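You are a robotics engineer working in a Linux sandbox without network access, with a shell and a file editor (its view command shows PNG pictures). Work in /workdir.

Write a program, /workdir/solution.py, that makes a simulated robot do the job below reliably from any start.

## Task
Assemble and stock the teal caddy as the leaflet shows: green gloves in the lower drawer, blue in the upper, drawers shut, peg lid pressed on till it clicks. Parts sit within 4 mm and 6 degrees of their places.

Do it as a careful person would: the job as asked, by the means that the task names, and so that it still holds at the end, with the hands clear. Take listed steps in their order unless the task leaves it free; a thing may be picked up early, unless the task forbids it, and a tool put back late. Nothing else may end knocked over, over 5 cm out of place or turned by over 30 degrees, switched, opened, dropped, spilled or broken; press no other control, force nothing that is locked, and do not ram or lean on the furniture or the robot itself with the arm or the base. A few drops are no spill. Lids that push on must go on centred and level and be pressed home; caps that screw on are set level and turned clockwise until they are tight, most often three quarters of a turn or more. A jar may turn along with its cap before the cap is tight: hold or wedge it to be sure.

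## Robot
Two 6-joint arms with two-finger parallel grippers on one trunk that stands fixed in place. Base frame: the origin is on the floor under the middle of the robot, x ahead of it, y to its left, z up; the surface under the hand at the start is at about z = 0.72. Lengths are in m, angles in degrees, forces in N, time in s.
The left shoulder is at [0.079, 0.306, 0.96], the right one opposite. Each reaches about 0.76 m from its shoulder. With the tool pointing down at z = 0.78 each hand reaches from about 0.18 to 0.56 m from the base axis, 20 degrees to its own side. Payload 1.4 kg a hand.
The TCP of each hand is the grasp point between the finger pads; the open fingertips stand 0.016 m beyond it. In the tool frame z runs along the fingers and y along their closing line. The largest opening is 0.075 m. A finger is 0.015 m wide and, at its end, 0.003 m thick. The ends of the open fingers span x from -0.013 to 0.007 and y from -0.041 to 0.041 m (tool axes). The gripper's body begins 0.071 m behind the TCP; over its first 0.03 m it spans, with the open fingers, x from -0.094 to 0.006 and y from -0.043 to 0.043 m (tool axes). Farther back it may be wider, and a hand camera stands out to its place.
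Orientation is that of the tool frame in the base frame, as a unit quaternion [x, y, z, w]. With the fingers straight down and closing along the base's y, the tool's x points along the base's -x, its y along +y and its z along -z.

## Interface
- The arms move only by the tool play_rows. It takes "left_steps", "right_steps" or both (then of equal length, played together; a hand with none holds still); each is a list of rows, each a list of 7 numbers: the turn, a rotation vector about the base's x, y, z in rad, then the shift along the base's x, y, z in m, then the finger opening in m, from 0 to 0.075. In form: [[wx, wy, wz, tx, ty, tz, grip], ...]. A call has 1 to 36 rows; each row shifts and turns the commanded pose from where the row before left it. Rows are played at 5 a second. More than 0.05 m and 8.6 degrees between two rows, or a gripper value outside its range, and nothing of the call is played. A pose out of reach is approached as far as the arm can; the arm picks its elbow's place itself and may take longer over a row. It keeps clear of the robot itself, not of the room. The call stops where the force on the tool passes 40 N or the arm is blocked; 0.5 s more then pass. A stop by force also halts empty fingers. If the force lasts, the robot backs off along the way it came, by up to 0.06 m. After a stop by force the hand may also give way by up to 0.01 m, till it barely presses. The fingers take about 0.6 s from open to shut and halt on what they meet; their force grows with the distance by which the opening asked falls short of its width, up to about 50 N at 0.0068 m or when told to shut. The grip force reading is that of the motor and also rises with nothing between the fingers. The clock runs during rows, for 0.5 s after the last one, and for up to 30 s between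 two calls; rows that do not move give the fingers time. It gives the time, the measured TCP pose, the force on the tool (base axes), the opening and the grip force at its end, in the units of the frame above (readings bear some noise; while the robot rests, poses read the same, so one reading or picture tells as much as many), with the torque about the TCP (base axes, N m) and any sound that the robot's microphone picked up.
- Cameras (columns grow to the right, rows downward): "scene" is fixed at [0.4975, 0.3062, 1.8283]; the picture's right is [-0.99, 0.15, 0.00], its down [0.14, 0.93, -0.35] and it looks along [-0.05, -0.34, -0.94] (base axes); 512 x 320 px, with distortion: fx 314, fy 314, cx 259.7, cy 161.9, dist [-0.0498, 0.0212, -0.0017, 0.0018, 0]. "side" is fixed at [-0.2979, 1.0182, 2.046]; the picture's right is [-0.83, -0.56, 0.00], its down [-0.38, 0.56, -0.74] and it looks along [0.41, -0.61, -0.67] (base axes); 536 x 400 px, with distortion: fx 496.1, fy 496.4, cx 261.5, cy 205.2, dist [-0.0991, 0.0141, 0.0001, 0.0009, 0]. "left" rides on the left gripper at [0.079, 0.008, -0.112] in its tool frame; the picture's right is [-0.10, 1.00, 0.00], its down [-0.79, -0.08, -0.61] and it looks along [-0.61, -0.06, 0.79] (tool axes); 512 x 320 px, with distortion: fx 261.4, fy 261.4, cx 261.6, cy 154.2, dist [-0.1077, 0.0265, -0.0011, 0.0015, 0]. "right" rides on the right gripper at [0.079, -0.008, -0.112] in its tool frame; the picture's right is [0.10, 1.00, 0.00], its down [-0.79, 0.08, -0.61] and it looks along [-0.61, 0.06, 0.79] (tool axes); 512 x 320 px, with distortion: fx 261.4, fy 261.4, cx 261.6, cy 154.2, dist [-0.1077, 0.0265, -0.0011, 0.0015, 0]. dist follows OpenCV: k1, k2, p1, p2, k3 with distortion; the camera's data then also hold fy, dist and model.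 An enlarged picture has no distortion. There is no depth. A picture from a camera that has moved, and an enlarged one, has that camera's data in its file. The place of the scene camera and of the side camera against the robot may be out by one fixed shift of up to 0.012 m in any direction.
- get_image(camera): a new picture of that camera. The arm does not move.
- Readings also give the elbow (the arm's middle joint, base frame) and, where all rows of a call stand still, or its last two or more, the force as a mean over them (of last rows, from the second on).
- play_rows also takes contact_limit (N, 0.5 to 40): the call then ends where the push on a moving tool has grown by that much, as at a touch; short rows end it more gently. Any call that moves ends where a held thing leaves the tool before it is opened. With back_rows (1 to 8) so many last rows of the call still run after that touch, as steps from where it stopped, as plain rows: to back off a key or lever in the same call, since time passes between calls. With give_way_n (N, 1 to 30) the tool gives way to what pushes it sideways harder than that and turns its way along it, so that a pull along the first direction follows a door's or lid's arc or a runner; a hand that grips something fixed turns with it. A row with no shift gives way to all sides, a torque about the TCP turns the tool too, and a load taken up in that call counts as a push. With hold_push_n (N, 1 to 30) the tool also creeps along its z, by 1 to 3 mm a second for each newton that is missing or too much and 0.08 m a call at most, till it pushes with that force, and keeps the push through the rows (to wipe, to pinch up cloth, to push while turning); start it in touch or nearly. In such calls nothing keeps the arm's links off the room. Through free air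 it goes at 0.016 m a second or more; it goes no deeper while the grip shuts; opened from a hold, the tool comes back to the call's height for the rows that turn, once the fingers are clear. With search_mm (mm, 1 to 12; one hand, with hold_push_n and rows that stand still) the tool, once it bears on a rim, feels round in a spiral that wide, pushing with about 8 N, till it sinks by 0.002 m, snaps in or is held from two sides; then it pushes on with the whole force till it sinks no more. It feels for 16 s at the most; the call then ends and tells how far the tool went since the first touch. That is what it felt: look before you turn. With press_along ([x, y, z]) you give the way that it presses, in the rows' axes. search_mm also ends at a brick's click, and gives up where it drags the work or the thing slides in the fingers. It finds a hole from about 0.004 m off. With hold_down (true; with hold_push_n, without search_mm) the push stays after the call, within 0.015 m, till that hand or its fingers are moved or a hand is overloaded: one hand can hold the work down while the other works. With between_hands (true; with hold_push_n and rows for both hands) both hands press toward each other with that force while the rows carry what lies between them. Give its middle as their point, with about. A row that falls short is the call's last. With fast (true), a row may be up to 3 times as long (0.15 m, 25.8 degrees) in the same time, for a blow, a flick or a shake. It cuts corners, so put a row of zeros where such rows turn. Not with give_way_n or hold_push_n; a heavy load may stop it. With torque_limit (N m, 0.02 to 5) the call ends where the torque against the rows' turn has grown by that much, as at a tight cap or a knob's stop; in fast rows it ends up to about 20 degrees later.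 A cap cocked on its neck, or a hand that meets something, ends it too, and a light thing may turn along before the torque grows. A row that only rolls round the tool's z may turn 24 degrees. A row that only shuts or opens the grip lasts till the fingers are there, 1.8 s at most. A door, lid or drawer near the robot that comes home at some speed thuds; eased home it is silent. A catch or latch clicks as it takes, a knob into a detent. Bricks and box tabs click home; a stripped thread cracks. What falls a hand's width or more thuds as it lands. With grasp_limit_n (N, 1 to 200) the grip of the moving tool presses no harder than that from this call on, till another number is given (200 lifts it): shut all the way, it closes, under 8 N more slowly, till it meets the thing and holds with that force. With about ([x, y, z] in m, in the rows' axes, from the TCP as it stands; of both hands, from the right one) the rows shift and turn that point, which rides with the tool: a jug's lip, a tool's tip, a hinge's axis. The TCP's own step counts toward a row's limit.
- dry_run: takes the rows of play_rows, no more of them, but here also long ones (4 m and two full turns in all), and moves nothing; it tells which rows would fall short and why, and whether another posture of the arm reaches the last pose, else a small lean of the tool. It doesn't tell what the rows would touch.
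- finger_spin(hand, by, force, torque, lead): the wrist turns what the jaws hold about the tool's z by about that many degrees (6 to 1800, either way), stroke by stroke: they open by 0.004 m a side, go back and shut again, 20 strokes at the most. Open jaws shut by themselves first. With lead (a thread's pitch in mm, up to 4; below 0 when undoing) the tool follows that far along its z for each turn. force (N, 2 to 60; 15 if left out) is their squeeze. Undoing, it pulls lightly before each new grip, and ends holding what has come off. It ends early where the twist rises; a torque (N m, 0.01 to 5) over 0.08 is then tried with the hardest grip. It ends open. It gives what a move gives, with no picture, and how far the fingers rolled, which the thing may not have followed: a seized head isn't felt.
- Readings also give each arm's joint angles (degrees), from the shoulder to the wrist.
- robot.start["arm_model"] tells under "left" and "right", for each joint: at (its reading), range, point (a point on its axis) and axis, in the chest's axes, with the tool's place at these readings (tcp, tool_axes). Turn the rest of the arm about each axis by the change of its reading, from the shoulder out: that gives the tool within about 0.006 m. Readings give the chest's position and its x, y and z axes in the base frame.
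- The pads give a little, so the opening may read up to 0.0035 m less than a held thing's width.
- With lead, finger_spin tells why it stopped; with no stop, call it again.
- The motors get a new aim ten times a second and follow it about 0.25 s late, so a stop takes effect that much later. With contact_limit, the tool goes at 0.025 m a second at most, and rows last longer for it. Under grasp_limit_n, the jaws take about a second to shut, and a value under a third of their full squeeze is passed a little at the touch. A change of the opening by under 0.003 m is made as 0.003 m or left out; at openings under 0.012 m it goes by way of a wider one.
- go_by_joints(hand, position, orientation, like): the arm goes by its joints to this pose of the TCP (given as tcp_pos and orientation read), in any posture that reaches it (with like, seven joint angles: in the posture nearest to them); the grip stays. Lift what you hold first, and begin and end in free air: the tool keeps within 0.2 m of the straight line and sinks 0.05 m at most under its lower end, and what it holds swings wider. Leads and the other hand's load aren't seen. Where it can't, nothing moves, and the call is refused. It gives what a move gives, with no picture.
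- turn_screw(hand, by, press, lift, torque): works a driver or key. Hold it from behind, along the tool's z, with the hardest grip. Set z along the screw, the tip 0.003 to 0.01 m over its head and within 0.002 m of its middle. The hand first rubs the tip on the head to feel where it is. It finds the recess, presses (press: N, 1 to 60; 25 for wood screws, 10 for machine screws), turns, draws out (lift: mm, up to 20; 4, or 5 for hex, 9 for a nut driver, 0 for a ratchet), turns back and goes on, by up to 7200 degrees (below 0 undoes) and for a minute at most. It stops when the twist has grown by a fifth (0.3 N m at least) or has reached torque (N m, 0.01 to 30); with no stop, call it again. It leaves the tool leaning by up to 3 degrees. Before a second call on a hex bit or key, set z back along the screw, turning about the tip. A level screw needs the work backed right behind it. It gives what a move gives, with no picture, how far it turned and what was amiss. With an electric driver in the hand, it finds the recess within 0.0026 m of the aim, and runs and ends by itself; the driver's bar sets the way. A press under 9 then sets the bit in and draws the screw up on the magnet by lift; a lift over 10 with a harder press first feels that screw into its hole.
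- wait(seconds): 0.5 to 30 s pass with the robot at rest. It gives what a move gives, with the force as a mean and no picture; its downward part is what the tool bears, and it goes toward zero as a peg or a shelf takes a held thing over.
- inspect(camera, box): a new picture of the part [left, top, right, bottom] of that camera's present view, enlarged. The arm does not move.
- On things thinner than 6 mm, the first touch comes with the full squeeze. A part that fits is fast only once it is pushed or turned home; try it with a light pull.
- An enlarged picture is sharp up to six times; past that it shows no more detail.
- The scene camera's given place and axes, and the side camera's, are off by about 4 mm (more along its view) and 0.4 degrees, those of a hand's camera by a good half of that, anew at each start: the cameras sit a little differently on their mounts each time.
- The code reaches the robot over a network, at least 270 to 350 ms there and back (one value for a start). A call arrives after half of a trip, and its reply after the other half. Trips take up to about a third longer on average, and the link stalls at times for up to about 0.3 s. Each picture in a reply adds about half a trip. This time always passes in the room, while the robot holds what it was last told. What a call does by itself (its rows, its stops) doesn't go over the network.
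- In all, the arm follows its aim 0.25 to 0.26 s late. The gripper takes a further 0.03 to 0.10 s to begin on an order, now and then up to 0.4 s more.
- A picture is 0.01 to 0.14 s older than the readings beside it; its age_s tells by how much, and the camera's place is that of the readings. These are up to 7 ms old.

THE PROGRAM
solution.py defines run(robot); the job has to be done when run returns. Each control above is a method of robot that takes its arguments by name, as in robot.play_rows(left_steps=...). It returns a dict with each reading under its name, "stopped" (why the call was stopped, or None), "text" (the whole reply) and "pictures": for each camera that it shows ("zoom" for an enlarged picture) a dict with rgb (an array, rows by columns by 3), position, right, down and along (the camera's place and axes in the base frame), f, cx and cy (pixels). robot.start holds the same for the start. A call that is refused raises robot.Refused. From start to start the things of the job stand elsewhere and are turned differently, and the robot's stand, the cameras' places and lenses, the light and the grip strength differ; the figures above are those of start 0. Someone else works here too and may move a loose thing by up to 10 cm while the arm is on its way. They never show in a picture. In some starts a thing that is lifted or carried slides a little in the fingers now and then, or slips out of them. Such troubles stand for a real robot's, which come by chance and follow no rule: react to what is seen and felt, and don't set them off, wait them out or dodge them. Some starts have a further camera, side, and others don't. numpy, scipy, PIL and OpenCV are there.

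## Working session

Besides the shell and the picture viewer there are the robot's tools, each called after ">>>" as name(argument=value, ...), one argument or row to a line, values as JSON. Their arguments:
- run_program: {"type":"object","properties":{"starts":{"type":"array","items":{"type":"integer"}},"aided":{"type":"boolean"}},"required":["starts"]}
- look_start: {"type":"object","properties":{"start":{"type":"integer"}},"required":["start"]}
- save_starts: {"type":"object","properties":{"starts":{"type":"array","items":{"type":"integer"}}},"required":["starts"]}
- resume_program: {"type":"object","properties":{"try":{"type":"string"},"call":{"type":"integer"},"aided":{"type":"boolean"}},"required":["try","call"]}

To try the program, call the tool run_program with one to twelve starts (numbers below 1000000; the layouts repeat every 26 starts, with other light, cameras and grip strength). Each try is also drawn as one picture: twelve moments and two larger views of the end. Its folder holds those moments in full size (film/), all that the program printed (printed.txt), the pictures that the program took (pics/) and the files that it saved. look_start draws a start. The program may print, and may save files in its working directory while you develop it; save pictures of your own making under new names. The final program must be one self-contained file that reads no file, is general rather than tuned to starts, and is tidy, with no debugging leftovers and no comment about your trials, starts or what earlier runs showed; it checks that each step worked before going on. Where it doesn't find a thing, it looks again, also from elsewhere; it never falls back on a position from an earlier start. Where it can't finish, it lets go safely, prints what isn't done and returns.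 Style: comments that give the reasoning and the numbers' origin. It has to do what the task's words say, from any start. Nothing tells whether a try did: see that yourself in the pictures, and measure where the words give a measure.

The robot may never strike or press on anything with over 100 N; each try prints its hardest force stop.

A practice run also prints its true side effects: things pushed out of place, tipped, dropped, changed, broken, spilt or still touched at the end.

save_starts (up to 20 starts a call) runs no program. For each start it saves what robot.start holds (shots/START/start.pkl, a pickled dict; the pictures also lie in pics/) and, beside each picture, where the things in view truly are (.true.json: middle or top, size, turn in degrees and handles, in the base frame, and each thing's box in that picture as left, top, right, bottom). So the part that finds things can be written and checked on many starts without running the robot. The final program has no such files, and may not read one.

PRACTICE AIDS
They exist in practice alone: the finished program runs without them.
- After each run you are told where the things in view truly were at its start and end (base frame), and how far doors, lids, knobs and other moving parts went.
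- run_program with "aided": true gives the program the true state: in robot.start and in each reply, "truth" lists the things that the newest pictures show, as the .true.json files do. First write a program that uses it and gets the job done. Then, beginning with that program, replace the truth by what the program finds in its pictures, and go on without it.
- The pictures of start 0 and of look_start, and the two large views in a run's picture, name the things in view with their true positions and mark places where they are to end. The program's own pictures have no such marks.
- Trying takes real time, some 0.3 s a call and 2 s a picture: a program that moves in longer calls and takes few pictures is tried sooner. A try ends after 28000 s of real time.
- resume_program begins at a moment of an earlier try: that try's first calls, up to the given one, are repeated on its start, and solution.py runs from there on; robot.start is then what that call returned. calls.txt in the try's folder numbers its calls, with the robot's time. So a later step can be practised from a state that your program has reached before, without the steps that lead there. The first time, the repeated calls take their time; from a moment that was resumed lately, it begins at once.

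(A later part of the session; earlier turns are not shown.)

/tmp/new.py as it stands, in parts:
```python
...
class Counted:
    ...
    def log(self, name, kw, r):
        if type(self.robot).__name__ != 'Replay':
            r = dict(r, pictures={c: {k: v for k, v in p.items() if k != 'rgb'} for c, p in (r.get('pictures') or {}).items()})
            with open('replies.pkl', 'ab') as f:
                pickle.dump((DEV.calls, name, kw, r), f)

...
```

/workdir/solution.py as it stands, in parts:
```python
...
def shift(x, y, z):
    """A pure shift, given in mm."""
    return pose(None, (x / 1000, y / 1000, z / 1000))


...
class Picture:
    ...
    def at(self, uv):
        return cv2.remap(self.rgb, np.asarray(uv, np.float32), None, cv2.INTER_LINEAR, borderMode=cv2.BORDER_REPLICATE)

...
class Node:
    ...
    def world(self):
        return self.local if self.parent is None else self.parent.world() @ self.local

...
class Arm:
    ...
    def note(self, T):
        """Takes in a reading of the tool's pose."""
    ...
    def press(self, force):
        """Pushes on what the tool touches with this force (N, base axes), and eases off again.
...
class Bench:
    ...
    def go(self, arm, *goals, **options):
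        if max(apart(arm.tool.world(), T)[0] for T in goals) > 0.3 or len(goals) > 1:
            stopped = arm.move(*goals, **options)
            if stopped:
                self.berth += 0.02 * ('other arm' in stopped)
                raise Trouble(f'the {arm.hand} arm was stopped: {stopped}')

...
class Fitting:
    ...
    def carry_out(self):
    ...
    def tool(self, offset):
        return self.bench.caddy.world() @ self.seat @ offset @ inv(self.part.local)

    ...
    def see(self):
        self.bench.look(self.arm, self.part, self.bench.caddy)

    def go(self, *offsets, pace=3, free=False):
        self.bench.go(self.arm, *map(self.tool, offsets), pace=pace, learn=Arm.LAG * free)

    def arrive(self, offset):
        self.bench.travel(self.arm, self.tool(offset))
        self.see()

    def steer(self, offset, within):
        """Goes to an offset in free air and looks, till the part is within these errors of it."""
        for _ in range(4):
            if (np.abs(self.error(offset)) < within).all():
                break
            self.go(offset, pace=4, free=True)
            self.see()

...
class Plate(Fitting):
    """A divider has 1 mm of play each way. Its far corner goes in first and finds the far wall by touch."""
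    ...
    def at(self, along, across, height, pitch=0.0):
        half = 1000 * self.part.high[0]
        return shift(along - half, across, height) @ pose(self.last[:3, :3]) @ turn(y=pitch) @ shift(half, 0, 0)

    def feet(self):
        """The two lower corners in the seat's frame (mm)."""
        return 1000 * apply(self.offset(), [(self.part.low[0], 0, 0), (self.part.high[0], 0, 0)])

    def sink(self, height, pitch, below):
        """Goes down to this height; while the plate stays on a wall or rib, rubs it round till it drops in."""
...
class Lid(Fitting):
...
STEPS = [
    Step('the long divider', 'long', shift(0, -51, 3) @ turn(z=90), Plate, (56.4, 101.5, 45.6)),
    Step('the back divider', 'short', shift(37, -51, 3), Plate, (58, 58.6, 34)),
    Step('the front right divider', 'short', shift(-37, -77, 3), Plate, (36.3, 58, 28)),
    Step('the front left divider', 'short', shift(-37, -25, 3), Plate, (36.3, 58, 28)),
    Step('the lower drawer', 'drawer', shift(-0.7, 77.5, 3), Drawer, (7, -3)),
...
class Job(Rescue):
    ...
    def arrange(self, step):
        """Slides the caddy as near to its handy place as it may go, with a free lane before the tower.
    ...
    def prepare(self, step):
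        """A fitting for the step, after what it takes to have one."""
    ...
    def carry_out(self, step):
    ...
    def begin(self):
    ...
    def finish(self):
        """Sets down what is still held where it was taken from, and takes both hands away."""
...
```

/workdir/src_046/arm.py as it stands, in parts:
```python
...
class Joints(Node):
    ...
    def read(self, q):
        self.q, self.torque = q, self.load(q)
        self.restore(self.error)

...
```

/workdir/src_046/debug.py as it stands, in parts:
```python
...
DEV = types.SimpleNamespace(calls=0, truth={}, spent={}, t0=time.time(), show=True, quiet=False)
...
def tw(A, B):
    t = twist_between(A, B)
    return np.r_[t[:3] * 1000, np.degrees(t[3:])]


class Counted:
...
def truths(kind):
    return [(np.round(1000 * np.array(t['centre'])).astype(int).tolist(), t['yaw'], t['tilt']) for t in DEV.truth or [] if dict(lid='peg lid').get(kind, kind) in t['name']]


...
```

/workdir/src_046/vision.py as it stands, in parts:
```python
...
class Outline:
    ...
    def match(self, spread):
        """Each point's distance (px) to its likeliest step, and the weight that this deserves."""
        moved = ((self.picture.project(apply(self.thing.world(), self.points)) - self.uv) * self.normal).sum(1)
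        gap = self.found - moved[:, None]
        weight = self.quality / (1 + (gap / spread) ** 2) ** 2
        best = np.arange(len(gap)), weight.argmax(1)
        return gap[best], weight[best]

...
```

```bash
cd /workdir && for r in 046_start280 041_start272 046_start284; do echo == $r; awk '/checkpoint the peg lid/{f=1} /checkpoint the tape/{f=0} f' runs/$r/log.txt | sed -E 's/  +/ /g; s/\[ /[/g; s/ \]/]/g' | grep -E " at \[|rub|TROUBLE|plan|tcp" | cut -c1-170 | tail -n +9 | head -62; done
```

```text
== 046_start280
[305] r tcp [624.42 -303.41 757.33] lag [-0. -0.2 0.] F [-0.7, 0.2, -0.1] op 21.00 
[306] r tcp [579.69 45.38 882.16] lag [-1.57 -2.82 -5.18] F [-1.2, -1.5, -0.6] op 21.00 
[308] at [-3.22 -6.07 24.82 -2.38 2.44 0.28] in hand [1.79 0. -2.24 -0.12 2.96 -0.11] off [-4 6 0] tilt 4
[309] r tcp [580.29 49.09 864.46] lag [-1.93 -0.91 -2.65] F [0.7, 1.3, -1.4] op 21.00 
[311] at [-1.2 -1.82 6.73 -0.65 0.54 0.16] in hand [1.92 0. -2.56 -0.22 3.31 -0.24] off [-4 6 0] tilt 1
[312] r tcp [581.93 51.23 868.09] lag [-0.34 0.64 1.03] F [1.4, 1.5, -0.3] op 21.00 
[314] at [0.64 1.22 10.49 -0.36 0.23 -0.09] in hand [1.52 -0.01 -2.27 -0.28 3.77 -0.33] off [-4 5 0] tilt 0
[315] r tcp [582.3 48.6 865.99] lag [0.42 -1.5 -1.02] F [4.8, 3.5, -1.2] op 21.00 
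[317] at [-0.9 1.44 7.99 0.63 0.14 0.26] in hand [2.23 0. -2.64 -0.29 3.17 -0.36] off [-3 3 0] tilt 1
[318] r tcp [581.96 52.53 869.95] lag [-0.86 3.06 2.7] F [-3.4, -2.2, -0.9] op 21.00 
[320] at [1.51 2.16 13.15 -0.45 0.03 -0.03] in hand [1.48 0.01 -2.24 -0.35 3.77 -0.41] off [-4 5 0] tilt 0
[321] r tcp [584.62 51.21 861.59] lag [2.92 1.3 7.63] F [-2.6, -1.6, 0.1] op 21.00 
[323] at [3.25 4.2 4.83 0.93 -0.78 0.38] in hand [1.78 0.03 -2.05 -0.4 3.66 -0.44] off [-4 4 0] tilt 2
[324] r tcp [580.79 51.06 860.68] lag [-1.25 1.95 6.36] F [-3.6, -2.1, 1.3] op 21.00 
[326] at [-0.42 1.56 3.92 0.7 -0.17 0.18] in hand [1.84 0.03 -2.81 -0.46 3.6 -0.46] off [-4 5 0] tilt 1
[327] r tcp [586.93 51.65 861.8] lag [4.48 1.54 7.92] F [0.1, -0.5, 1.5] op 21.00 
[329] at [6.31 1.55 4.6 1.11 -1.46 -0.61] in hand [1.9 0.03 -3.03 -0.5 3.49 -0.51] off [-5 5 0] tilt 2
[330] r tcp [581.48 52.16 861.48] lag [-0.89 1.33 7.61] F [-3.1, -0.6, 0.7] op 21.00 
[331] r tcp [579.85 53.35 861.88] lag [-1.6 1.2 0.4] F [4.1, 2.3, -2.8] op 21.20 
[332] r tcp [582.7 50.43 866.67] lag [0.25 -0.34 -0.21] F [-0.2, -0.6, -0.8] op 21.20 
[334] at [0.85 2.28 9.15 1.06 -0.67 0.09] in hand [1.78 0.05 -2.43 -0.54 2.19 -0.5] off [-4 4 0] tilt 2
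[335] r tcp [582.26 50.36 868.5] lag [-0.42 0.49 1.4] F [-0.4, -0.8, -0.7] op 21.20 
[337] at [1.24 0.57 11.02 0.26 -0.33 -0.32] in hand [1.58 0.06 -2.38 -0.58 2.13 -0.52] off [-4 6 0] tilt 1
[338] r tcp [581.86 50.43 867.12] lag [-0.44 0.09 0.17] F [-1.8, -1.4, -1.6] op 21.20 
[340] at [0.37 0.88 10.07 0.24 0.06 0.11] in hand [1.61 0.06 -2.34 -0.61 2.03 -0.53] off [-4 6 0] tilt 1
[341] r tcp [585.99 52.47 861.81] lag [3.69 2.21 7.88] F [-0.1, 0.1, 2.1] op 21.20 
[343] at [4.89 3.31 4.82 0.56 -1.1 0.73] in hand [1.78 0.09 -2.5 -0.66 2.1 -0.56] off [-4 5 0] tilt 2
[344] r tcp [584.97 53.55 863.] lag [2.48 3.51 9.11] F [1.4, 2.1, -1.2] op 21.20 
[346] at [4.62 3.06 5.05 0.74 -1.25 0.23] in hand [1.91 0.1 -2.66 -0.71 2.04 -0.59] off [-5 5 0] tilt 2
[347] r tcp [581.85 50.84 861.23] lag [-0.62 0.34 7.34] F [-6.9, -2.7, 1.6] op 21.20 
[349] at [-0.9 1.92 4.16 0.38 -0.06 0.83] in hand [2.08 0.11 -2.71 -0.73 1.9 -0.61] off [-3 4 0] tilt 1
[350] r tcp [587.68 52.32 862.34] lag [4.82 2.01 8.41] F [2.7, 2.0, 1.3] op 21.20 
[351] r tcp [589.06 53.04 864.42] lag [1.4 0.7 2.1] F [2.5, 1.2, -1.2] op 21.20 
[352] r tcp [584.26 49.04 864.37] lag [1.28 -1.11 -2.64] F [5.5, 3.2, -2.1] op 21.20 
[354] at [2.22 0.52 7.02 0.95 -0.86 0.09] in hand [1.93 0.1 -2.52 -0.75 0.72 -0.64] off [-4 5 1] tilt 1
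[355] r tcp [582.2 50.47 869.71] lag [-0.45 -0.19 2.68] F [0.6, 0.2, -1.4] op 21.20 
[357] at [0.35 -0.31 12.65 -0.13 -0.09 -0.53] in hand [1.89 0.11 -2.89 -0.81 0.71 -0.71] off [-4 6 0] tilt 0
[358] r tcp [585.46 54.99 862.14] lag [2.86 3.53 8.53] F [-1.5, -0.4, 1.2] op 21.20 
[360] at [4.17 5.31 5.35 0.57 -0.97 0.81] in hand [1.84 0.11 -2.63 -0.83 0.71 -0.77] off [-4 5 0] tilt 1
[361] r tcp [584.87 53.8 862.26] lag [2.25 3.33 8.57] F [-3.5, -1.9, 1.3] op 21.20 
[363] at [4.28 3.43 5.39 0.85 -1.07 -0.07] in hand [1.79 0.1 -2.65 -0.84 0.65 -0.81] off [-5 6 0] tilt 2
[364] r tcp [581.77 51.95 861.73] lag [-0.84 1.1 8.02] F [-4.7, -2.5, 1.6] op 21.20 
[366] at [-0.53 1.77 4.61 0.16 0.17 0.45] in hand [1.92 0.11 -2.61 -0.9 0.77 -0.86] off [-3 5 0] tilt 0
[367] r tcp [586.61 53.46 862.48] lag [3.45 2.67 8.67] F [0.4, -0.2, 1.1] op 21.20 
[368] r tcp [586.8 53.76 863.28] lag [0.2 0.3 0.8] F [-4.3, -3.7, -1.2] op 21.20 
[368] TROUBLE the lid does not click
[369] l tcp [544.67 218.75 954.27] lag [-0.5 -1.8 -0.3] F [-3.4, -1.1, -1.4] op 68.70 
[370] r tcp [587.7 53.89 864.46] lag [1.1 0.4 2.] F [-1.0, -0.6, -1.2] op 21.20 
[371] l tcp [199.61 450.42 959.31] lag [1.04 -0.27 -0.62] F [-0.3, -1.7, -0.1] op 68.70 
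[372] r tcp [201.63 -451. 960.1] lag [1.58 -1.63 0.52] F [1.1, 0.1, -0.1] op 21.20 
[378] plan the peg lid right 0.00 turn 0.00 last 0.00 at [2.22 2.36 32.84] azimuth 49 tilt 51
[379] l tcp [551.82 208.94 973.9] lag [3.17 0.95 2.51] F [-2.3, 0.2, -1.8] op 68.70 
[381] r tcp [583.73 49.61 883.6] lag [-0.08 -1.03 -3.37] F [-0.9, -0.8, 0.0] op 21.20 
[383] at [0.62 -0.71 27.1 0.13 0.25 0.25] in hand [-0.69 0.02 -0.65 -0.05 -0.31 -0.03] off [-4 6 1] tilt 1
[384] r tcp [582.24 48.84 864.1] lag [-1.64 -1.88 -1.97] F [0.1, 0.0, -1.3] op 21.20 
[386] at [-1.3 -2.18 7.44 -0.3 0.46 -0.08] in hand [-0.46 0.06 -0.96 -0.11 -0.32 -0.07] off [-4 5 0] tilt 0
[387] r tcp [584.35 52.04 866.75] lag [0.01 0.86 0.68] F [-4.1, -3.4, -1.3] op 21.20 
[389] at [1.33 1.11 10.86 0.32 -0.23 -0.28] in hand [-0.81 0.1 -0.8 -0.19 -0.39 -0.12] off [-4 6 1] tilt 1
[390] r tcp [584.19 51.73 867.43] lag [0.09 0.46 1.58] F [2.0, -0.3, -0.3] op 21.20 
[392] at [1.17 0.93 10.92 -0.25 -0.13 0.48] in hand [-0.8 0.12 -0.35 -0.25 -0.34 -0.17] off [-4 6 1] tilt 0
[393] r tcp [588.96 53.42 861.42] lag [5.23 2.46 8.27] F [1.0, 0.8, 2.5] op 21.20 
[395] at [6. 5.27 5.27 1.49 -1.16 0.11] in hand [-0.86 0.14 -0.16 -0.3 -0.47 -0.22] off [-4 6 0] tilt 2
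== 041_start272
[287] at [-1.15 -2.08 26.08 -0.72 0.58 0.03] in hand [-0.62 0.1 -1.22 0.13 0.11 -0.13] off [-2 2 0] tilt 1
[288] r tcp [585.35 47.69 865.03] lag [-0.79 -2.49 -0.33] F [-0.4, 0.4, 1.4] op 21.10 
[290] at [0.05 -2.02 9.05 -0.32 0.18 0.71] in hand [-0.47 0.11 -1.36 0.18 0.17 -0.19] off [-3 1 -1] tilt 0
[291] r tcp [585.17 50.4 862.33] lag [-0.91 0.04 -3.1] F [-2.9, -2.7, -0.2] op 21.10 
[293] at [1.42 -1.57 6.85 -0.2 0.4 -0.89] in hand [-0.68 0.12 -1.25 0.21 0.23 -0.21] off [-3 2 0] tilt 1
[294] r tcp [586.17 51.68 865.47] lag [0.59 0.38 0.1] F [0.0, 0.6, -1.2] op 21.10 
[296] at [1.5 0.79 8.94 0.14 -0.03 0.76] in hand [-0.49 0.15 -1.2 0.22 0.3 -0.24] off [-2 1 0] tilt 0
[297] r tcp [584.97 49.9 861.52] lag [-0.94 -0.79 -4.06] F [-2.6, -1.4, -1.3] op 21.10 
[299] at [0.9 -1.56 5.77 -0.19 0.27 0.15] in hand [-0.45 0.17 -1.17 0.23 0.24 -0.27] off [-3 2 0] tilt 0
[300] r tcp [588.29 53.65 861.46] lag [2.75 2.39 8.86] F [2.2, 0.5, 0.5] op 21.10 
[302] at [5.1 1.95 5.42 0.7 -0.8 -0.1] in hand [-0.76 0.15 -1.5 0.22 0.21 -0.29] off [-3 3 0] tilt 1
[303] r tcp [587.26 54.43 861.26] lag [1.6 2.57 9.02] F [-2.3, -1.7, -0.5] op 21.10 
[305] at [3.22 3.4 5.18 0.7 -0.7 -0.15] in hand [-0.56 0.15 -1.2 0.23 0.24 -0.31] off [-3 2 0] tilt 1
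[306] r tcp [587.28 53.81 861.48] lag [1.72 2.33 8.83] F [-1.3, -1.7, 0.0] op 21.30 
[308] at [3.61 2.85 5.19 0.53 -0.67 0.15] in hand [-0.5 0.17 -1.19 0.22 0.29 -0.31] off [-3 3 0] tilt 1
[309] r tcp [586.25 54.11 860.99] lag [0.69 2.56 8.2] F [-2.2, -2.8, 1.2] op 21.30 
[310] r tcp [585.63 55.02 861.67] lag [-0.6 0.9 0.7] F [-0.3, 0.1, -1.2] op 21.10 
[311] r tcp [587.23 51.54 866.71] lag [1.63 0.02 0.9] F [1.8, 0.7, -1.9] op 21.10 
[313] at [2.36 1.75 9.77 1.75 -1.47 0.28] in hand [-0.24 0.17 -1.54 0.18 -1.85 -0.29] off [-2 0 0] tilt 3
[314] r tcp [586.56 53.63 870.87] lag [0.24 2.46 5.01] F [-5.5, -3.0, -1.0] op 21.10 
[316] at [2.84 1.42 15.55 0.45 -0.29 -0.15] in hand [-0.49 0.16 -1.86 0.09 -1.9 -0.3] off [-3 2 0] tilt 1
[317] r tcp [585.43 51.26 864.59] lag [-0.63 -0.61 -0.89] F [0.7, 1.1, -0.8] op 21.10 
[319] at [0.37 -0.82 8.23 0.13 0.29 0.29] in hand [-0.19 0.16 -2.09 0.03 -1.79 -0.26] off [-2 1 0] tilt 1
[320] r tcp [587.24 51.8 860.18] lag [0.83 -0.19 7.64] F [-6.5, -3.5, 1.8] op 21.10 
[322] at [1.62 -0.27 4.32 0.03 0.25 0.23] in hand [-0.42 0.15 -2.37 -0.02 -1.53 -0.24] off [-3 1 0] tilt 1
[323] r tcp [587.2 53.84 860.33] lag [0.63 1.55 8.08] F [-1.9, -0.3, 1.9] op 21.10 
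[325] at [1.95 2.19 4.38 0.43 -0.37 0.49] in hand [-0.36 0.15 -1.87 -0.09 -1.63 -0.22] off [-3 1 0] tilt 1
[326] r tcp [589.95 54.62 860.85] lag [3.51 2.66 8.31] F [-1.9, -1.2, 0.6] op 21.10 
[328] at [5.49 3.16 5.26 0.37 -0.9 -0.37] in hand [-0.66 0.15 -1.75 -0.18 -1.7 -0.26] off [-2 3 0] tilt 1
[329] r tcp [586.88 53.92 860.59] lag [0.57 2.19 8.15] F [-3.5, -2.6, 1.2] op 21.10 
[330] r tcp [586.67 51.89 860.17] lag [-0.2 -2. -0.4] F [-5.8, -4.0, -0.6] op 21.30 
[331] r tcp [587.24 50.98 862.18] lag [0.88 -0.69 -3.24] F [1.5, 1.8, -1.8] op 21.30 
[333] at [1.32 -0.54 5.37 0.86 -0.87 0.47] in hand [0.22 0.16 -2.04 -0.23 -3.7 -0.26] off [-2 1 0] tilt 2
[334] r tcp [587.84 52.33 870.18] lag [0.75 0.19 4.29] F [-2.4, -1.6, -0.6] op 21.30 
[336] at [3.12 -0.41 14.54 0.51 -0.64 -0.44] in hand [-0.45 0.16 -2.4 -0.32 -3.93 -0.23] off [-4 2 0] tilt 1
[337] r tcp [586.65 52.67 866.45] lag [-0.13 -0.1 1.3] F [-2.3, -0.6, -0.3] op 21.30 
[339] at [1.03 -0.46 9.58 -0.24 0.3 -0.12] in hand [-0.45 0.17 -2.37 -0.45 -3.75 -0.23] off [-2 2 0] tilt 1
[340] r tcp [586.43 54.39 860.34] lag [-0.17 1.29 8.18] F [1.0, 0.1, 2.2] op 21.30 
[342] at [0.69 1.38 4.54 0.48 -0.22 0.49] in hand [-0.3 0.18 -2.56 -0.52 -3.83 -0.19] off [-3 2 0] tilt 1
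[343] r tcp [587.07 55.57 860.03] lag [-0.21 2.4 7.88] F [-1.4, -0.7, 1.6] op 21.10 
[345] at [0.97 3.23 4.18 0.61 -0.41 0.74] in hand [-0.22 0.19 -2.53 -0.56 -3.84 -0.15] off [-3 2 0] tilt 1
[346] r tcp [587.84 55.57 860.9] lag [0.31 2.69 8.64] F [3.5, 1.6, 2.1] op 21.10 
[348] at [1.56 2.48 4.14 0.79 -0.15 -0.1] in hand [-0.01 0.2 -2.3 -0.61 -4. -0.12] off [-3 2 0] tilt 1
[349] r tcp [588.1 55.75 860.28] lag [0.38 2.63 7.74] F [-2.8, -1.5, 1.2] op 21.10 
[350] r tcp [586.56 58.13 860.45] lag [-1.5 2.4 0.2] F [4.6, 3.4, -1.9] op 21.30 
[350] TROUBLE the lid does not click
[351] l tcp [552.15 224.6 948.57] lag [0. -0.8 -2.6] F [1.3, 0.2, 0.2] op 68.50 
[352] r tcp [586.66 57.62 859.85] lag [-1.4 1.9 -0.4] F [0.7, -0.4, -0.1] op 21.30 
[353] l tcp [199.39 449.46 956.33] lag [-0.25 -0.53 -3.62] F [1.4, 0.4, 0.9] op 68.50 
[354] r tcp [199.55 -452.14 960.3] lag [-0.15 -2.66 -0.34] F [0.3, 0.0, -0.1] op 21.10 
[363] plan the peg lid right 0.00 turn 0.00 last 0.00 at [1.31 1.22 31.55] azimuth 49 tilt 51
[364] l tcp [523.15 215.24 954.83] lag [0.54 0.15 1.19] F [-0.4, 0.4, -0.1] op 68.50 
[366] r tcp [582.77 58.53 883.13] lag [-5.02 5.94 -2.35] F [-5.0, -3.0, -0.1] op 21.10 
[368] at [-2.87 7.69 27.49 1.29 -0.37 -0.4] in hand [-0.59 -0.01 0.85 -0.04 -1.98 -0.02] off [-2 2 0] tilt 2
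[369] r tcp [586.39 51.57 864.28] lag [-1.12 0.36 -1.35] F [5.9, 3.6, -0.5] op 21.10 
[371] at [0.34 -2.32 6.42 0.03 0.24 0.21] in hand [-0.42 -0. 0.54 -0.06 -1.97 -0.03] off [-2 -1 0] tilt 1
[372] r tcp [588.51 50.57 865.71] lag [0.43 -0.95 0.08] F [-5.1, -3.3, -0.2] op 21.10 
[374] at [2.86 -1.68 10.03 -0.25 0.19 -0.28] in hand [-0.42 -0. 0.59 -0.1 -1.93 -0.08] off [-3 2 1] tilt 1
[375] r tcp [586.71 50.6 862.43] lag [-1.07 -0.85 -3.26] F [6.5, 4.1, -1.1] op 21.10 
[377] at [0.52 -2.55 5.38 -0.2 0.26 -0.28] in hand [-0.13 0. 0.14 -0.15 -1.82 -0.11] off [-2 2 0] tilt 1
[378] r tcp [588.33 52.31 868.86] lag [0.25 0.14 3.26] F [2.5, 1.5, -0.8] op 21.10 
[380] at [1.72 -0.28 12.6 -0.21 0.02 0.25] in hand [-0.08 0.02 -0.11 -0.2 -1.81 -0.15] off [-3 2 0] tilt 0
== 046_start284
[326] r tcp [580.35 45.38 881.89] lag [-4.26 -1.29 -5.28] F [-1.7, 0.2, -0.6] op 21.20 
[328] at [-4.72 -4.54 25.45 -1.33 0.67 -0.08] in hand [0.89 0.12 -2.43 -0.02 0.3 -0.13] off [-5 -4 0] tilt 1
[329] r tcp [587.05 49.38 866.21] lag [0.59 -0.09 0.03] F [5.0, 3.8, -0.1] op 21.20 
[331] at [0.11 2.38 8.63 0.6 0.06 0.15] in hand [1.21 0.15 -2.44 -0.03 0.18 -0.11] off [-4 -6 1] tilt 1
[332] r tcp [587.31 48.35 866.89] lag [0.38 0.18 0.33] F [1.9, 1.1, -0.6] op 21.20 
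[334] at [1.76 -0.27 9.9 -0.28 0.1 -0.15] in hand [1.11 0.2 -2.46 -0.02 0.37 -0.1] off [-4 -6 0] tilt 0
[335] r tcp [585.61 49.17 864.83] lag [-1.19 0.81 -1.74] F [-5.3, -3.2, -0.7] op 21.20 
[337] at [1.31 -0.24 8.24 -0.1 0.08 0.01] in hand [0.97 0.22 -2.38 -0.02 0.37 -0.12] off [-5 -5 0] tilt 0
[338] r tcp [587.29 47.68 866.58] lag [0.83 -0.93 0.05] F [0.2, -0.7, -1.3] op 21.20 
[340] at [1.75 -0.37 9.62 -0.06 0.04 0.11] in hand [1.02 0.25 -2.35 -0.03 0.34 -0.12] off [-4 -4 1] tilt 0
[341] r tcp [589.41 49.4 859.47] lag [2.56 0.8 6.13] F [-2.6, -2.1, 0.8] op 21.20 
[343] at [5.96 0.06 4.01 0.23 -1.41 -1.05] in hand [0.55 0.25 -2.88 0.01 0.31 -0.15] off [-5 -3 1] tilt 1
[344] r tcp [585.66 49.33 859.41] lag [-0.81 -0.56 6.54] F [-3.7, -3.2, 0.4] op 21.20 
[346] at [0.36 -0.47 2.9 -0.06 -0.09 0.8] in hand [1.02 0.24 -2.71 0.02 0.44 -0.13] off [-4 -5 0] tilt 0
[347] r tcp [585.46 49.38 860.91] lag [-1.69 0.08 1.57] F [1.7, 1.8, -0.9] op 21.20 
[348] r tcp [585.75 50.05 864.12] lag [-1.04 0.4 -2.31] F [-4.3, -2.0, -1.6] op 21.20 
[350] at [1.26 0.09 8.32 -0.07 -0.14 -0.46] in hand [0.85 0.24 -2.67 0.02 0.32 -0.16] off [-5 -4 0] tilt 0
[351] r tcp [587.25 48.85 865.56] lag [0.72 -1.23 -0.86] F [-1.0, -0.4, -0.7] op 21.20 
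[353] at [1.09 0.69 8.31 0.12 -0.04 0.29] in hand [1.12 0.26 -2.34 -0. 0.34 -0.17] off [-4 -5 0] tilt 0
[354] r tcp [588.83 50.95 861.29] lag [1.82 2.22 7.7] F [-1.1, 0.5, 0.2] op 21.20 
[356] at [3.95 2.59 4.78 0.68 -0.7 -0.12] in hand [0.96 0.28 -2.51 -0.03 0.38 -0.17] off [-5 -5 1] tilt 1
[357] r tcp [586.26 48.85 860.82] lag [-0.44 -0.03 7.3] F [-3.3, -2.2, -0.3] op 21.20 
[359] at [1.33 0.42 4.21 0.49 -0.23 -0.07] in hand [1.01 0.28 -2.44 -0.05 0.32 -0.17] off [-4 -5 0] tilt 1
[360] r tcp [586.06 49.69 861.11] lag [-0.59 0.65 7.47] F [-0.5, 0.1, 1.0] op 21.20 
[362] at [1.15 0.31 4.42 0.27 -0.22 -0.03] in hand [1.03 0.26 -2.49 -0.08 0.2 -0.17] off [-5 -4 1] tilt 0
[363] r tcp [586.01 50.18 860.73] lag [-0.58 0.61 7.01] F [-4.2, -2.0, 1.2] op 21.20 
[364] r tcp [585.12 49.48 858.62] lag [-0.8 -0.6 -2.2] F [-2.3, -0.6, -4.2] op 21.20 heard: snap
[365] r tcp [588.7 52.22 866.13] lag [2.6 2. 5.6] F [0.6, 0.2, -0.8] op 29.20 
[366] r tcp [591.74 53.76 908.32] lag [2.91 1.51 7.69] F [-0.5, -1.0, -0.9] op 29.20 
```

```bash
cd /workdir && sed -n 60,135p src/shapes.py; grep -n "def go" -A 22 src/bench.py; grep -n "def travel" -A 50 src/bench.py
```

```text
    """The caddy about the middle of its foot: its front is toward -x, the drawer tower toward +y."""
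    side = [(-75, 3), (75, 3), (75, 61.6), (10.5, 61.6), (-75, 39.3)]
    solids = [Solid([(x, y, z) for x, z in side for y in (-130, -127)], TEAL)]
    blocks = [((-75, 75), (-130, 130), (0, 3)),
              ((-75, 75), (127, 130), (3, 104.5)), ((-75, 75), (25, 28), (3, 104.5)), ((72, 75), (28, 127), (3, 104.5)),
              ((72, 75), (-127, 25), (3, 61.6)), ((-75, -72), (-127, 25), (3, 39.3)),
              ((-75, 72), (28, 35.4), (49.5, 52.7)), ((-75, 72), (119.6, 127), (49.5, 52.7))]
    for a, b in (-5.3, -2.5), (2.5, 5.3):
        blocks += [((a, b), (-127, -123.4), (3, 48.6)), ((a, b), (21.4, 25), (3, 48.6))]
        for y in -25, -77:
            blocks += [((-29.8, -8.3), (y + a, y + b), (3, 11.5)), ((-72, -68.4), (y + a, y + b), (3, 31))]
        blocks += [((8.3, 29.8), (a - 51, b - 51), (3, 11.5)), ((68.4, 72), (a - 51, b - 51), (3, 37))]
    return solids + [box(*block, TEAL) for block in blocks]


def divider_shape(length, height):
    return [box((-length / 2, length / 2), (-2, 2), (0, height), WHITE)]


def holder_shape(length):
    return [box((-length / 2, length / 2), y, (0, 13.4), DARK) for y in ((-6.4, -2.5), (2.5, 6.4))]


def trimmed(boxes, radius):
    """Boxes that together make up a larger one, with the edges of that one rounded."""
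    spans = [1000 * np.array([s.corners.min(0), s.corners.max(0)]) for s in boxes]
    points = rounded(*zip(np.min(spans, (0, 1)), np.max(spans, (0, 1))), radius)
    return [Solid(np.clip(points, *span), s.colour) for s, span in zip(boxes, spans)]


def drawer_shape():
    """A drawer about the middle of its box's foot, the handle toward -x."""
    return (trimmed(rim((-72.8, 72.8), (-47.3, 47.3), (0, 44), 2.5, WHITE), 1.8)
            + [box((-70.3, 70.3), (-44.8, 44.8), (0, 3), SHELTERED)]
            + trimmed([box((-92.8, -71), (-5, 5), (12, 33.5), WHITE)], 1.5))


def lid_shape():
    x, y = (-75, 75), (-52.5, 52.5)
    return (trimmed([box(x, y, (5, 7.6), WHITE)] + rim(x, y, (7.6, 17.2), 2.8, WHITE), 2)
            + [box((-71.5, 71.5), (-49, 49), (0, 5), WHITE)] + lathe((7.6, 11, WHITE), (41.3, 11, WHITE), (45.3, 7, WHITE)))


def glove_shape(glove, band):
    stretches = ((-55, -23.5), glove), ((-23.5, 23.5), band), ((23.5, 55), glove)
    return trimmed([box(x, (-28.3, 28.3), (0, 21.4), colour) for x, colour in stretches], 7)


def tray_shape():
    x, y = (-190, 190), (-390, 390)
    return [box(x, y, (-4, 0), GREY)] + rim(x, y, (0, 14), 3, GREY)


def tape_shape():
    """A ring of 24 wedges round a white core."""
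    def wedges(inner, outer, colour):
        for a in np.arange(24) * math.pi / 12:
            ring = [(r * math.cos(b), r * math.sin(b)) for r, b in
                    ((inner, a), (outer, a), (outer, a + math.pi / 12), (inner, a + math.pi / 12))]
            yield Solid([(x, y, z) for x, y in ring for z in (0, 25)], colour)
    return [*wedges(14.5, 24.5, (205, 160, 110)), *wedges(12.7, 14.5, WHITE)]


PINK, BROWN, YELLOW, PURPLE = (200, 115, 155), (115, 60, 25), (215, 190, 35), (95, 50, 160)
PALE, CREAM = (200, 185, 195), (190, 185, 165)
SHAPES = dict(
    # What stands behind the tray, the leaflet among it, begins 25 mm from its rim and is kept clear of as a wall.
    beyond=[box((215, 300), (-600, 600), (0, 400), TABLE)],
    tray=tray_shape(), caddy=caddy_shape(), drawer=drawer_shape(), lid=lid_shape(), tape=tape_shape(),
    long=divider_shape(151, 58), short=divider_shape(69, 46),
    long_holder=holder_shape(79), short_holder=holder_shape(40),
    green=glove_shape((155, 205, 165), (35, 125, 55)), blue=glove_shape((135, 170, 215), (20, 55, 160)),
    red=[box((-18, 18), (-28, 28), (0, 80), (190, 32, 30))],
    pink=lathe((0, 19, PINK), (12, 19, PALE), (69, 19, PINK), (78, 19, PINK), (93, 11, WHITE), (112, 11, WHITE)),
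    brown=lathe((0, 14.3, BROWN), (9, 14.3, CREAM), (44, 14.3, BROWN), (51, 14.3, BROWN), (60, 9.6, BLACK), (78, 9.6, BLACK)),
    yellow=lathe((0, 19.1, YELLOW), (69, 19.1, YELLOW), (69, 19.5, YELLOW), (80, 19.5, YELLOW)),
332:    def go(self, arm, *goals, **options):
333-        if max(apart(arm.tool.world(), T)[0] for T in goals) > 0.3 or len(goals) > 1:
334-            stopped = arm.move(*goals, **options)
335-            if stopped:
336-                self.berth += 0.02 * ('other arm' in stopped)
337-                raise Trouble(f'the {arm.hand} arm was stopped: {stopped}')
338-
339-    def seize(self, arm, part, grasp, width, axial=False):
340-        """Comes to a part in steps, from above or along the fingers, looks at each, and shuts the fingers on it."""
341-        def before(mm):
342-            return part.world() @ grasp @ shift(0, 0, -mm) if axial else shift(0, 0, mm) @ part.world() @ grasp
343-
344-        relief = self.relief(*[part] * axial)
345-        arm.grip = max(openings(width), key=lambda opening: min(relief.room(before(4 * axial)[None], arm.skin(opening))[0], 0.3))
346-        self.travel(arm, before(45))
347-        self.look(arm, part)
348-        arm.settle(before(40), 10)
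349-        self.go(arm, before(22), pace=7)
350-        self.look(arm, part)
351-        arm.settle(before(20), 6)
352-        self.go(arm, before(0), pace=5)
353-        arm.settle(before(0), 1.8)
354-        arm.set_grip(0, grasp_limit_n=SQUEEZE.get(part.kind, 200))
321:    def travel(self, arm, goal):
322-        """Up, across and down."""
323-        if arm.adrift:
324-            arm.move(shift(0, 0, 25) @ arm.tool.world(), pace=6)
325-        start = arm.tool.world()
326-        poses = self.route(arm, start, goal)
327-        note('  route top', 1000 * max(T[2, 3] for T in poses), 'ease', arm.ease(poses).min())  #dev
328-        # Each corner is named twice, so that the lagging arm doesn't cut it.
329-        up, down = line(start, poses[0], 14), line(poses[-1], goal, 12)
330-        self.go(arm, *up, *poses[:-1:3], poses[-1], poses[-1], *down, pace=34)
331-
332-    def go(self, arm, *goals, **options):
333-        if max(apart(arm.tool.world(), T)[0] for T in goals) > 0.3 or len(goals) > 1:
334-            stopped = arm.move(*goals, **options)
335-            if stopped:
336-                self.berth += 0.02 * ('other arm' in stopped)
337-                raise Trouble(f'the {arm.hand} arm was stopped: {stopped}')
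338-
339-    def seize(self, arm, part, grasp, width, axial=False):
340-        """Comes to a part in steps, from above or along the fingers, looks at each, and shuts the fingers on it."""
341-        def before(mm):
342-            return part.world() @ grasp @ shift(0, 0, -mm) if axial else shift(0, 0, mm) @ part.world() @ grasp
343-
344-        relief = self.relief(*[part] * axial)
345-        arm.grip = max(openings(width), key=lambda opening: min(relief.room(before(4 * axial)[None], arm.skin(opening))[0], 0.3))
346-        self.travel(arm, before(45))
347-        self.look(arm, part)
348-        arm.settle(before(40), 10)
349-        self.go(arm, before(22), pace=7)
350-        self.look(arm, part)
351-        arm.settle(before(20), 6)
352-        self.go(arm, before(0), pace=5)
353-        arm.settle(before(0), 1.8)
354-        arm.set_grip(0, grasp_limit_n=SQUEEZE.get(part.kind, 200))
355-        arm.width = width
356-        if not arm.is_holding():
357-            raise Trouble(f'the fingers shut to {1000 * arm.opening:.1f} mm on the {part.kind}')
358-
359-    def pick(self, arm, part, grasp, width, axial=False):
360-        self.seize(arm, part, grasp, width, axial)
361-        # The pads centre and square the part; along their faces it lies as the hand happened to meet it.
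362-        grasp = nudged(grasp, twist_between(part.world() @ grasp, arm.tool.world()) * (1, 0, 1, 0, 1, 0))
363-        if axial:
364-            # Of the ways to name its ends, that one is kept in which the grasp is nearest to a usual one.
365-            usual = np.array([G for G, _, _ in GRASPS[part.kind]])
366-            grasp = min((S @ grasp for S in part.flips), key=lambda G: np.abs((G - usual) * (1, 1, 1, 20)).sum((1, 2)).min())
367-        self.belief.put(part, inv(grasp), arm.tool, spreads([2, 0.3, 2], [0.5, 2, 0.5]), grasp)
368-        arm.source = part.world()
369-
370-    def let_go(self, arm, parent):
371-        part = arm.held
```

```bash
cd /workdir && cat > lidstat.py <<'EOF'
import glob,re,sys,numpy as np
first=[]
for d in sorted(glob.glob('runs/0*_start*')):
    if int(d[5:8])<33: continue
    try: L=open(d+'/log.txt').read().splitlines()
    except: continue
    cur=None; s=[]
    for l in L:
        m=re.match(r'\[\d+\] checkpoint (.*?) real',l)
        if m and m.group(1) not in('trouble','regrasp'): cur=m.group(1)
        if cur=='the peg lid': s.append(l)
    if not s: continue
    out=[]; lagz=0; got=False
    pl=[re.sub(r'.*lid ','',l) for l in s if ' plan ' in l]
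    for l in s:
        if re.match(r'\[\d+\]\s+[rl] tcp',l):
            lagz=float(re.search(r'lag \[(.*?)\]',l).group(1).split()[2])
            if 'snap' in l: out.append('SNAP')
        m=re.match(r'\[\d+\]\s+at \[(.*?)\]',l)
        if m:
            a=[float(v) for v in m.group(1).split()]
            if a[2]<6 and lagz>3 or a[2]<3.5:
                out.append('(%.1f %.1f %.1f)'%tuple(a[:3]))
                if not got: first.append(a[:3]); got=True
            else: out.append('.')
        if 'TROUBLE' in l: out.append('T')
    print(d[5:],pl[0][:1] if pl else '',re.sub(r'.*azimuth','',pl[0]) if pl else '',''.join(out)[:200])
f=np.array(first); print(f.mean(0),f.std(0),len(f))
EOF
python3 lidstat.py
```

```text
033_start208 r  50 tilt 55 .....(1.0 0.1 3.6)(0.4 0.2 1.1)SNAP
033_start209 r  30 tilt 40 ..(0.1 0.2 1.7)SNAP
033_start210 r  30 tilt 50 .....(1.4 0.9 3.8)(1.4 0.8 3.9)(0.6 -0.1 1.5)SNAP
033_start211 r  30 tilt 45 .....(0.1 0.3 3.5)(1.1 1.5 4.6)(0.0 -0.2 1.8)SNAP
033_start212 r  30 tilt 45 ..(1.1 -0.2 1.3)SNAP
033_start213 r  50 tilt 50 ..(5.2 4.0 4.8)(0.2 -0.0 1.7)SNAP
033_start214 r  30 tilt 50 ..(0.1 -0.3 1.2)SNAP
033_start216 r  50 tilt 55 .....(-0.1 -0.5 0.8)SNAP
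033_start217 r  50 tilt 50 ....(3.1 0.7 4.4)(1.9 2.9 4.9)(4.6 0.5 5.2)..(5.3 4.5 5.3)(0.2 1.9 4.5)(0.3 3.2 3.8)..(0.8 1.8 4.1)(-0.0 -1.1 1.5)SNAP
033_start218 r  50 tilt 55 ...(4.7 0.7 4.4)(0.5 0.0 1.3)SNAP
033_start219 r  30 tilt 45 ...(5.4 1.3 4.9)(-0.1 0.0 2.0)SNAP
036_start232 r  60 tilt 50 TTT...(0.7 1.6 4.7)(0.5 3.1 3.8)(0.8 3.5 4.0)...(3.5 3.5 5.0)(0.0 0.7 1.5)SNAP
036_start233 r  30 tilt 50 ...(0.8 -0.4 1.6)SNAP
036_start234 r  50 tilt 55 .....(0.4 0.1 1.2)SNAP
036_start235 r  30 tilt 40 .....(1.5 2.3 4.5)(1.8 0.1 4.3)(1.0 0.2 1.5)SNAP
036_start236 r  30 tilt 50 T...(0.6 0.0 1.3)SNAP
036_start237 r  30 tilt 40 ...(0.4 0.3 1.2)SNAP
036_start238 r  30 tilt 45 ..(0.5 -0.4 1.2)SNAP
036_start239 r  50 tilt 50 ....(0.3 -0.6 0.7)SNAP
036_start240 r  30 tilt 50 ....(4.8 3.2 4.8)(0.6 -0.2 1.2)SNAP
036_start241 r  50 tilt 55 ....(0.8 -0.3 0.6)SNAP
036_start242 r  50 tilt 55 .(-0.1 -0.9 3.4)..(5.5 1.1 4.3)(0.5 -0.2 1.2)SNAP
036_start243 r  50 tilt 50 .....(1.3 -1.6 1.3)(1.4 -1.6 3.2)(0.1 4.1 4.6)SNAP
041_start261 r  30 tilt 40 ...(0.2 0.1 1.8)SNAP
041_start262 r  30 tilt 50 .....(-0.3 -0.3 1.6)SNAP
041_start263 r  30 tilt 40 ...(1.9 2.8 5.0)(1.6 2.8 4.8)(1.6 2.8 4.8)..(0.6 0.5 1.6)SNAP
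041_start264 r  30 tilt 45 .....(0.8 -0.7 1.4)SNAP
041_start265 r  50 tilt 50 ....(0.5 -1.3 1.1)SNAP
041_start266 r  30 tilt 50 ...(0.0 -0.4 1.0)SNAP
041_start267 r  50 tilt 55 ...(0.5 -0.3 1.5)SNAP
041_start268 r  50 tilt 55 ..(0.7 0.1 1.0)SNAP
041_start269 r  50 tilt 50 .....(3.3 5.5 4.8)(0.8 -0.7 1.5)SNAP
041_start270 r  60 tilt 55 .....(3.1 2.1 4.7)(3.5 2.7 4.3)(-0.8 -0.2 3.1)SNAP
041_start271 r  30 tilt 45 ...(0.8 -0.8 1.1)SNAP
041_start272 r  50 tilt 55 .....(5.1 1.9 5.4)(3.2 3.4 5.2)(3.6 2.9 5.2)...(1.6 -0.3 4.3)(1.9 2.2 4.4)(5.5 3.2 5.3)...(0.7 1.4 4.5)(1.0 3.2 4.2)(1.6 2.5 4.1)T.....(5.1 2.7 5.1)(0.5 -0.9 1.4)SNAP
042_start188 r  30 tilt 50 ....(0.2 -0.2 0.8)SNAP
042_start192 r  60 tilt 55 ..(7.0 1.8 4.5)(0.3 0.4 2.4)SNAP
042_start209 r  30 tilt 40 ....(0.3 -0.6 1.8)SNAP
042_start213 r  50 tilt 50 .....(1.2 1.1 4.0)(1.2 1.1 4.0)(0.4 0.2 3.2)SNAP
042_start215 r  50 tilt 55 ...(0.1 -0.8 3.4).(0.5 0.1 1.3)SNAP
042_start217 r  50 tilt 55 ....(2.2 3.1 4.4)(1.9 3.6 4.2)(0.6 -0.6 1.4)SNAP
042_start232 r  60 tilt 50 ..(0.5 -0.8 1.5)SNAP
042_start238 r  40 tilt 45 .....(0.5 -0.3 1.1)SNAP
046_start273 r  30 tilt 45 .....(0.0 -0.0 1.7)SNAP
046_start274 r  50 tilt 50 ...(0.0 0.4 1.6)SNAP
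046_start275 r  30 tilt 45 ....(-0.0 0.1 1.3)SNAP
046_start276 r  60 tilt 55 ....(0.9 0.6 2.1)SNAP
046_start277 r  30 tilt 50 ..(1.0 -0.1 3.2)SNAP
046_start278 r  30 tilt 45 ...(0.2 -0.5 1.1)SNAP
046_start279 r  30 tilt 50 ...(0.4 0.1 1.6)SNAP
046_start280 r  50 tilt 50 .....(3.2 4.2 4.8)(-0.4 1.6 3.9)(6.3 1.6 4.6)...(4.9 3.3 4.8)(4.6 3.1 5.0)(-0.9 1.9 4.2)..(4.2 5.3 5.3)(4.3 3.4 5.4)(-0.5 1.8 4.6)T....(6.0 5.3 5.3)(-1.0 1.3 4.1)(-1.2 1.7 3.8)....(-1.0 0.9 4.3)SNAP
046_start281 r  30 tilt 45 ....(3.4 1.7 5.0)(0.5 0.0 2.5)SNAP
046_start282 r  50 tilt 55 .....(3.3 2.2 4.5)(0.5 -0.3 1.1)SNAP
046_start283 r  50 tilt 55 ..(0.8 -0.4 1.3)SNAP
046_start284 r  50 tilt 50 .....(6.0 0.1 4.0)(0.4 -0.5 2.9)..(4.0 2.6 4.8)(1.3 0.4 4.2)(1.1 0.3 4.4)SNAP
[1.48763636 0.56218182 2.63763636] [1.8045135  1.457997   1.58423135] 55
```

```bash
cd /workdir && cat build.py && cat > t/var.py <<'EOF'
def run(robot):
    robot = Counted(robot)
    DEV.show = False
    rng = np.random.default_rng(int(abs(robot.start['left_tcp_pos'][0] * 1e4)))
    job = Job(robot)
    real_plate = Plate.insert

    def away(self):
        T = shift(*rng.uniform((-110, -70, 5), (-50, 20, 25))) @ self.arm.tool.world()
        self.bench.go(self.arm, shift(0, 0, 20) @ self.arm.tool.world(), T, pace=20)

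    def plate(self):
        if self.step is not STEPS[1]:
            return real_plate(self)
        near, far, ribs = self.step.heights
        for k in range(8):
            variant = 'BC'[k % 2]
            pitch, low = (6.1, near - 1) if variant == 'B' else (7.5, near + 0.5)
            self.arrive(self.at(-9, 0, near + 20))
            self.steer(self.at(-5, 0, near + 4, pitch), [2.5, 1, 2.5, 1, 1, 0.8])
            before = self.feet().ravel()
            self.go(self.at(-6, 0, low, pitch), self.at(1.5, 0, low, pitch), self.at(1.5, 0, low - 5, pitch), pace=2)
            n = DEV.calls
            ok = self.sink(ribs - 8, 0.5, ribs - 4)
            note('trial', variant, ok, DEV.calls - n, before, self.feet().ravel(), 'hand', tw(np.eye(4), self.part.local @ self.grasp))
            if k == 7 and ok and self.sink(-2.5, 0, 3.5):
                return
            self.go(self.at(0, 0, near + 6), self.at(-9, 0, near + 20), pace=4)
            away(self)
        real_plate(self)
    Plate.insert = plate

    def lid(self):
        for k in range(6):
            variant = 'PQ'[k % 2]
            start = -(2.0 if variant == 'P' else 0.7) * self.grasp[:2, 2]
            aside = start
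            self.arrive(shift(0, 0, 30))
            self.steer(shift(*start, 10), [1.2, 1.2, 3, 0.8, 0.8, 0.7])
            self.go(shift(*start, -3), pace=2)
            seen = []
            for r in 2, 3, 4, 4, None:
                self.see()
                error = self.error(np.eye(4))[:3]
                seen.append(np.round(error, 1).tolist())
                if error[2] < 3.2 and np.linalg.norm(error[:2]) < 2 or not r:
                    break
                aside = np.clip(aside - 0.6 * error[:2], -6, 6)
                square = (0, 0), (r, r), (-r, r), (-r, -r), (r, -r)
                self.go(*[shift(*(aside + corner), 0) for corner in square], shift(*aside, -3), pace=2)
            note('lidtrial', variant, len(seen), seen, aside, truths('caddy'))
            if k == 5:
                self.arm.press(np.array([0, 0, -17]))
                note('lidtrial end', self.arm.heard)
                return
            self.go(shift(0, 0, 25), pace=5)
            away(self)
    Lid.insert = lid
    try:
        job.begin()
        job.carry_out(STEPS[0])
        job.carry_out(STEPS[1])
        job.arrange(STEPS[4])
        job.fitting = job.prepare(STEPS[8])
        job.fitting.carry_out()
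    except job.mishaps as t:
        note('TROUBLE', t, out=True)
    job.finish()
EOF
python3 build.py t/var.py && python3 -m py_compile solution.py
```

```text
"""build.py [final] | [main file] [checkpoint]"""
import sys,re
mods=['kin','shapes','vision','belief','arm','plan','bench','rescue','job']
src=''.join(open(f'/workdir/src/{m}.py').read() for m in mods)
a=sys.argv[1:]
if a[:1]==['final']:
    src=''.join(l for l in src.splitlines(True) if not l.rstrip().endswith('#dev'))
else:
    src+=open('/workdir/src/debug.py').read()
    ck=[x for x in a if x.endswith('.pkl')]
    def clock(p):
        n=int(p[-7:-4]); return [float(l.split()[1]) for l in open('/workdir/'+p[:-9]+'calls.txt') if l.split()[:1]==[str(n)]][0]
    src+=f"\nRESUME = {[(clock(p),'/workdir/'+p) for p in ck]!r}\n"
    for x in a:
        if x.endswith('.py'): src+='\n\n'+open(x).read()
        elif '=' in x: src+=x+'\n'
compile(src,'solution.py','exec')
open('/workdir/solution.py','w').write(src)
```

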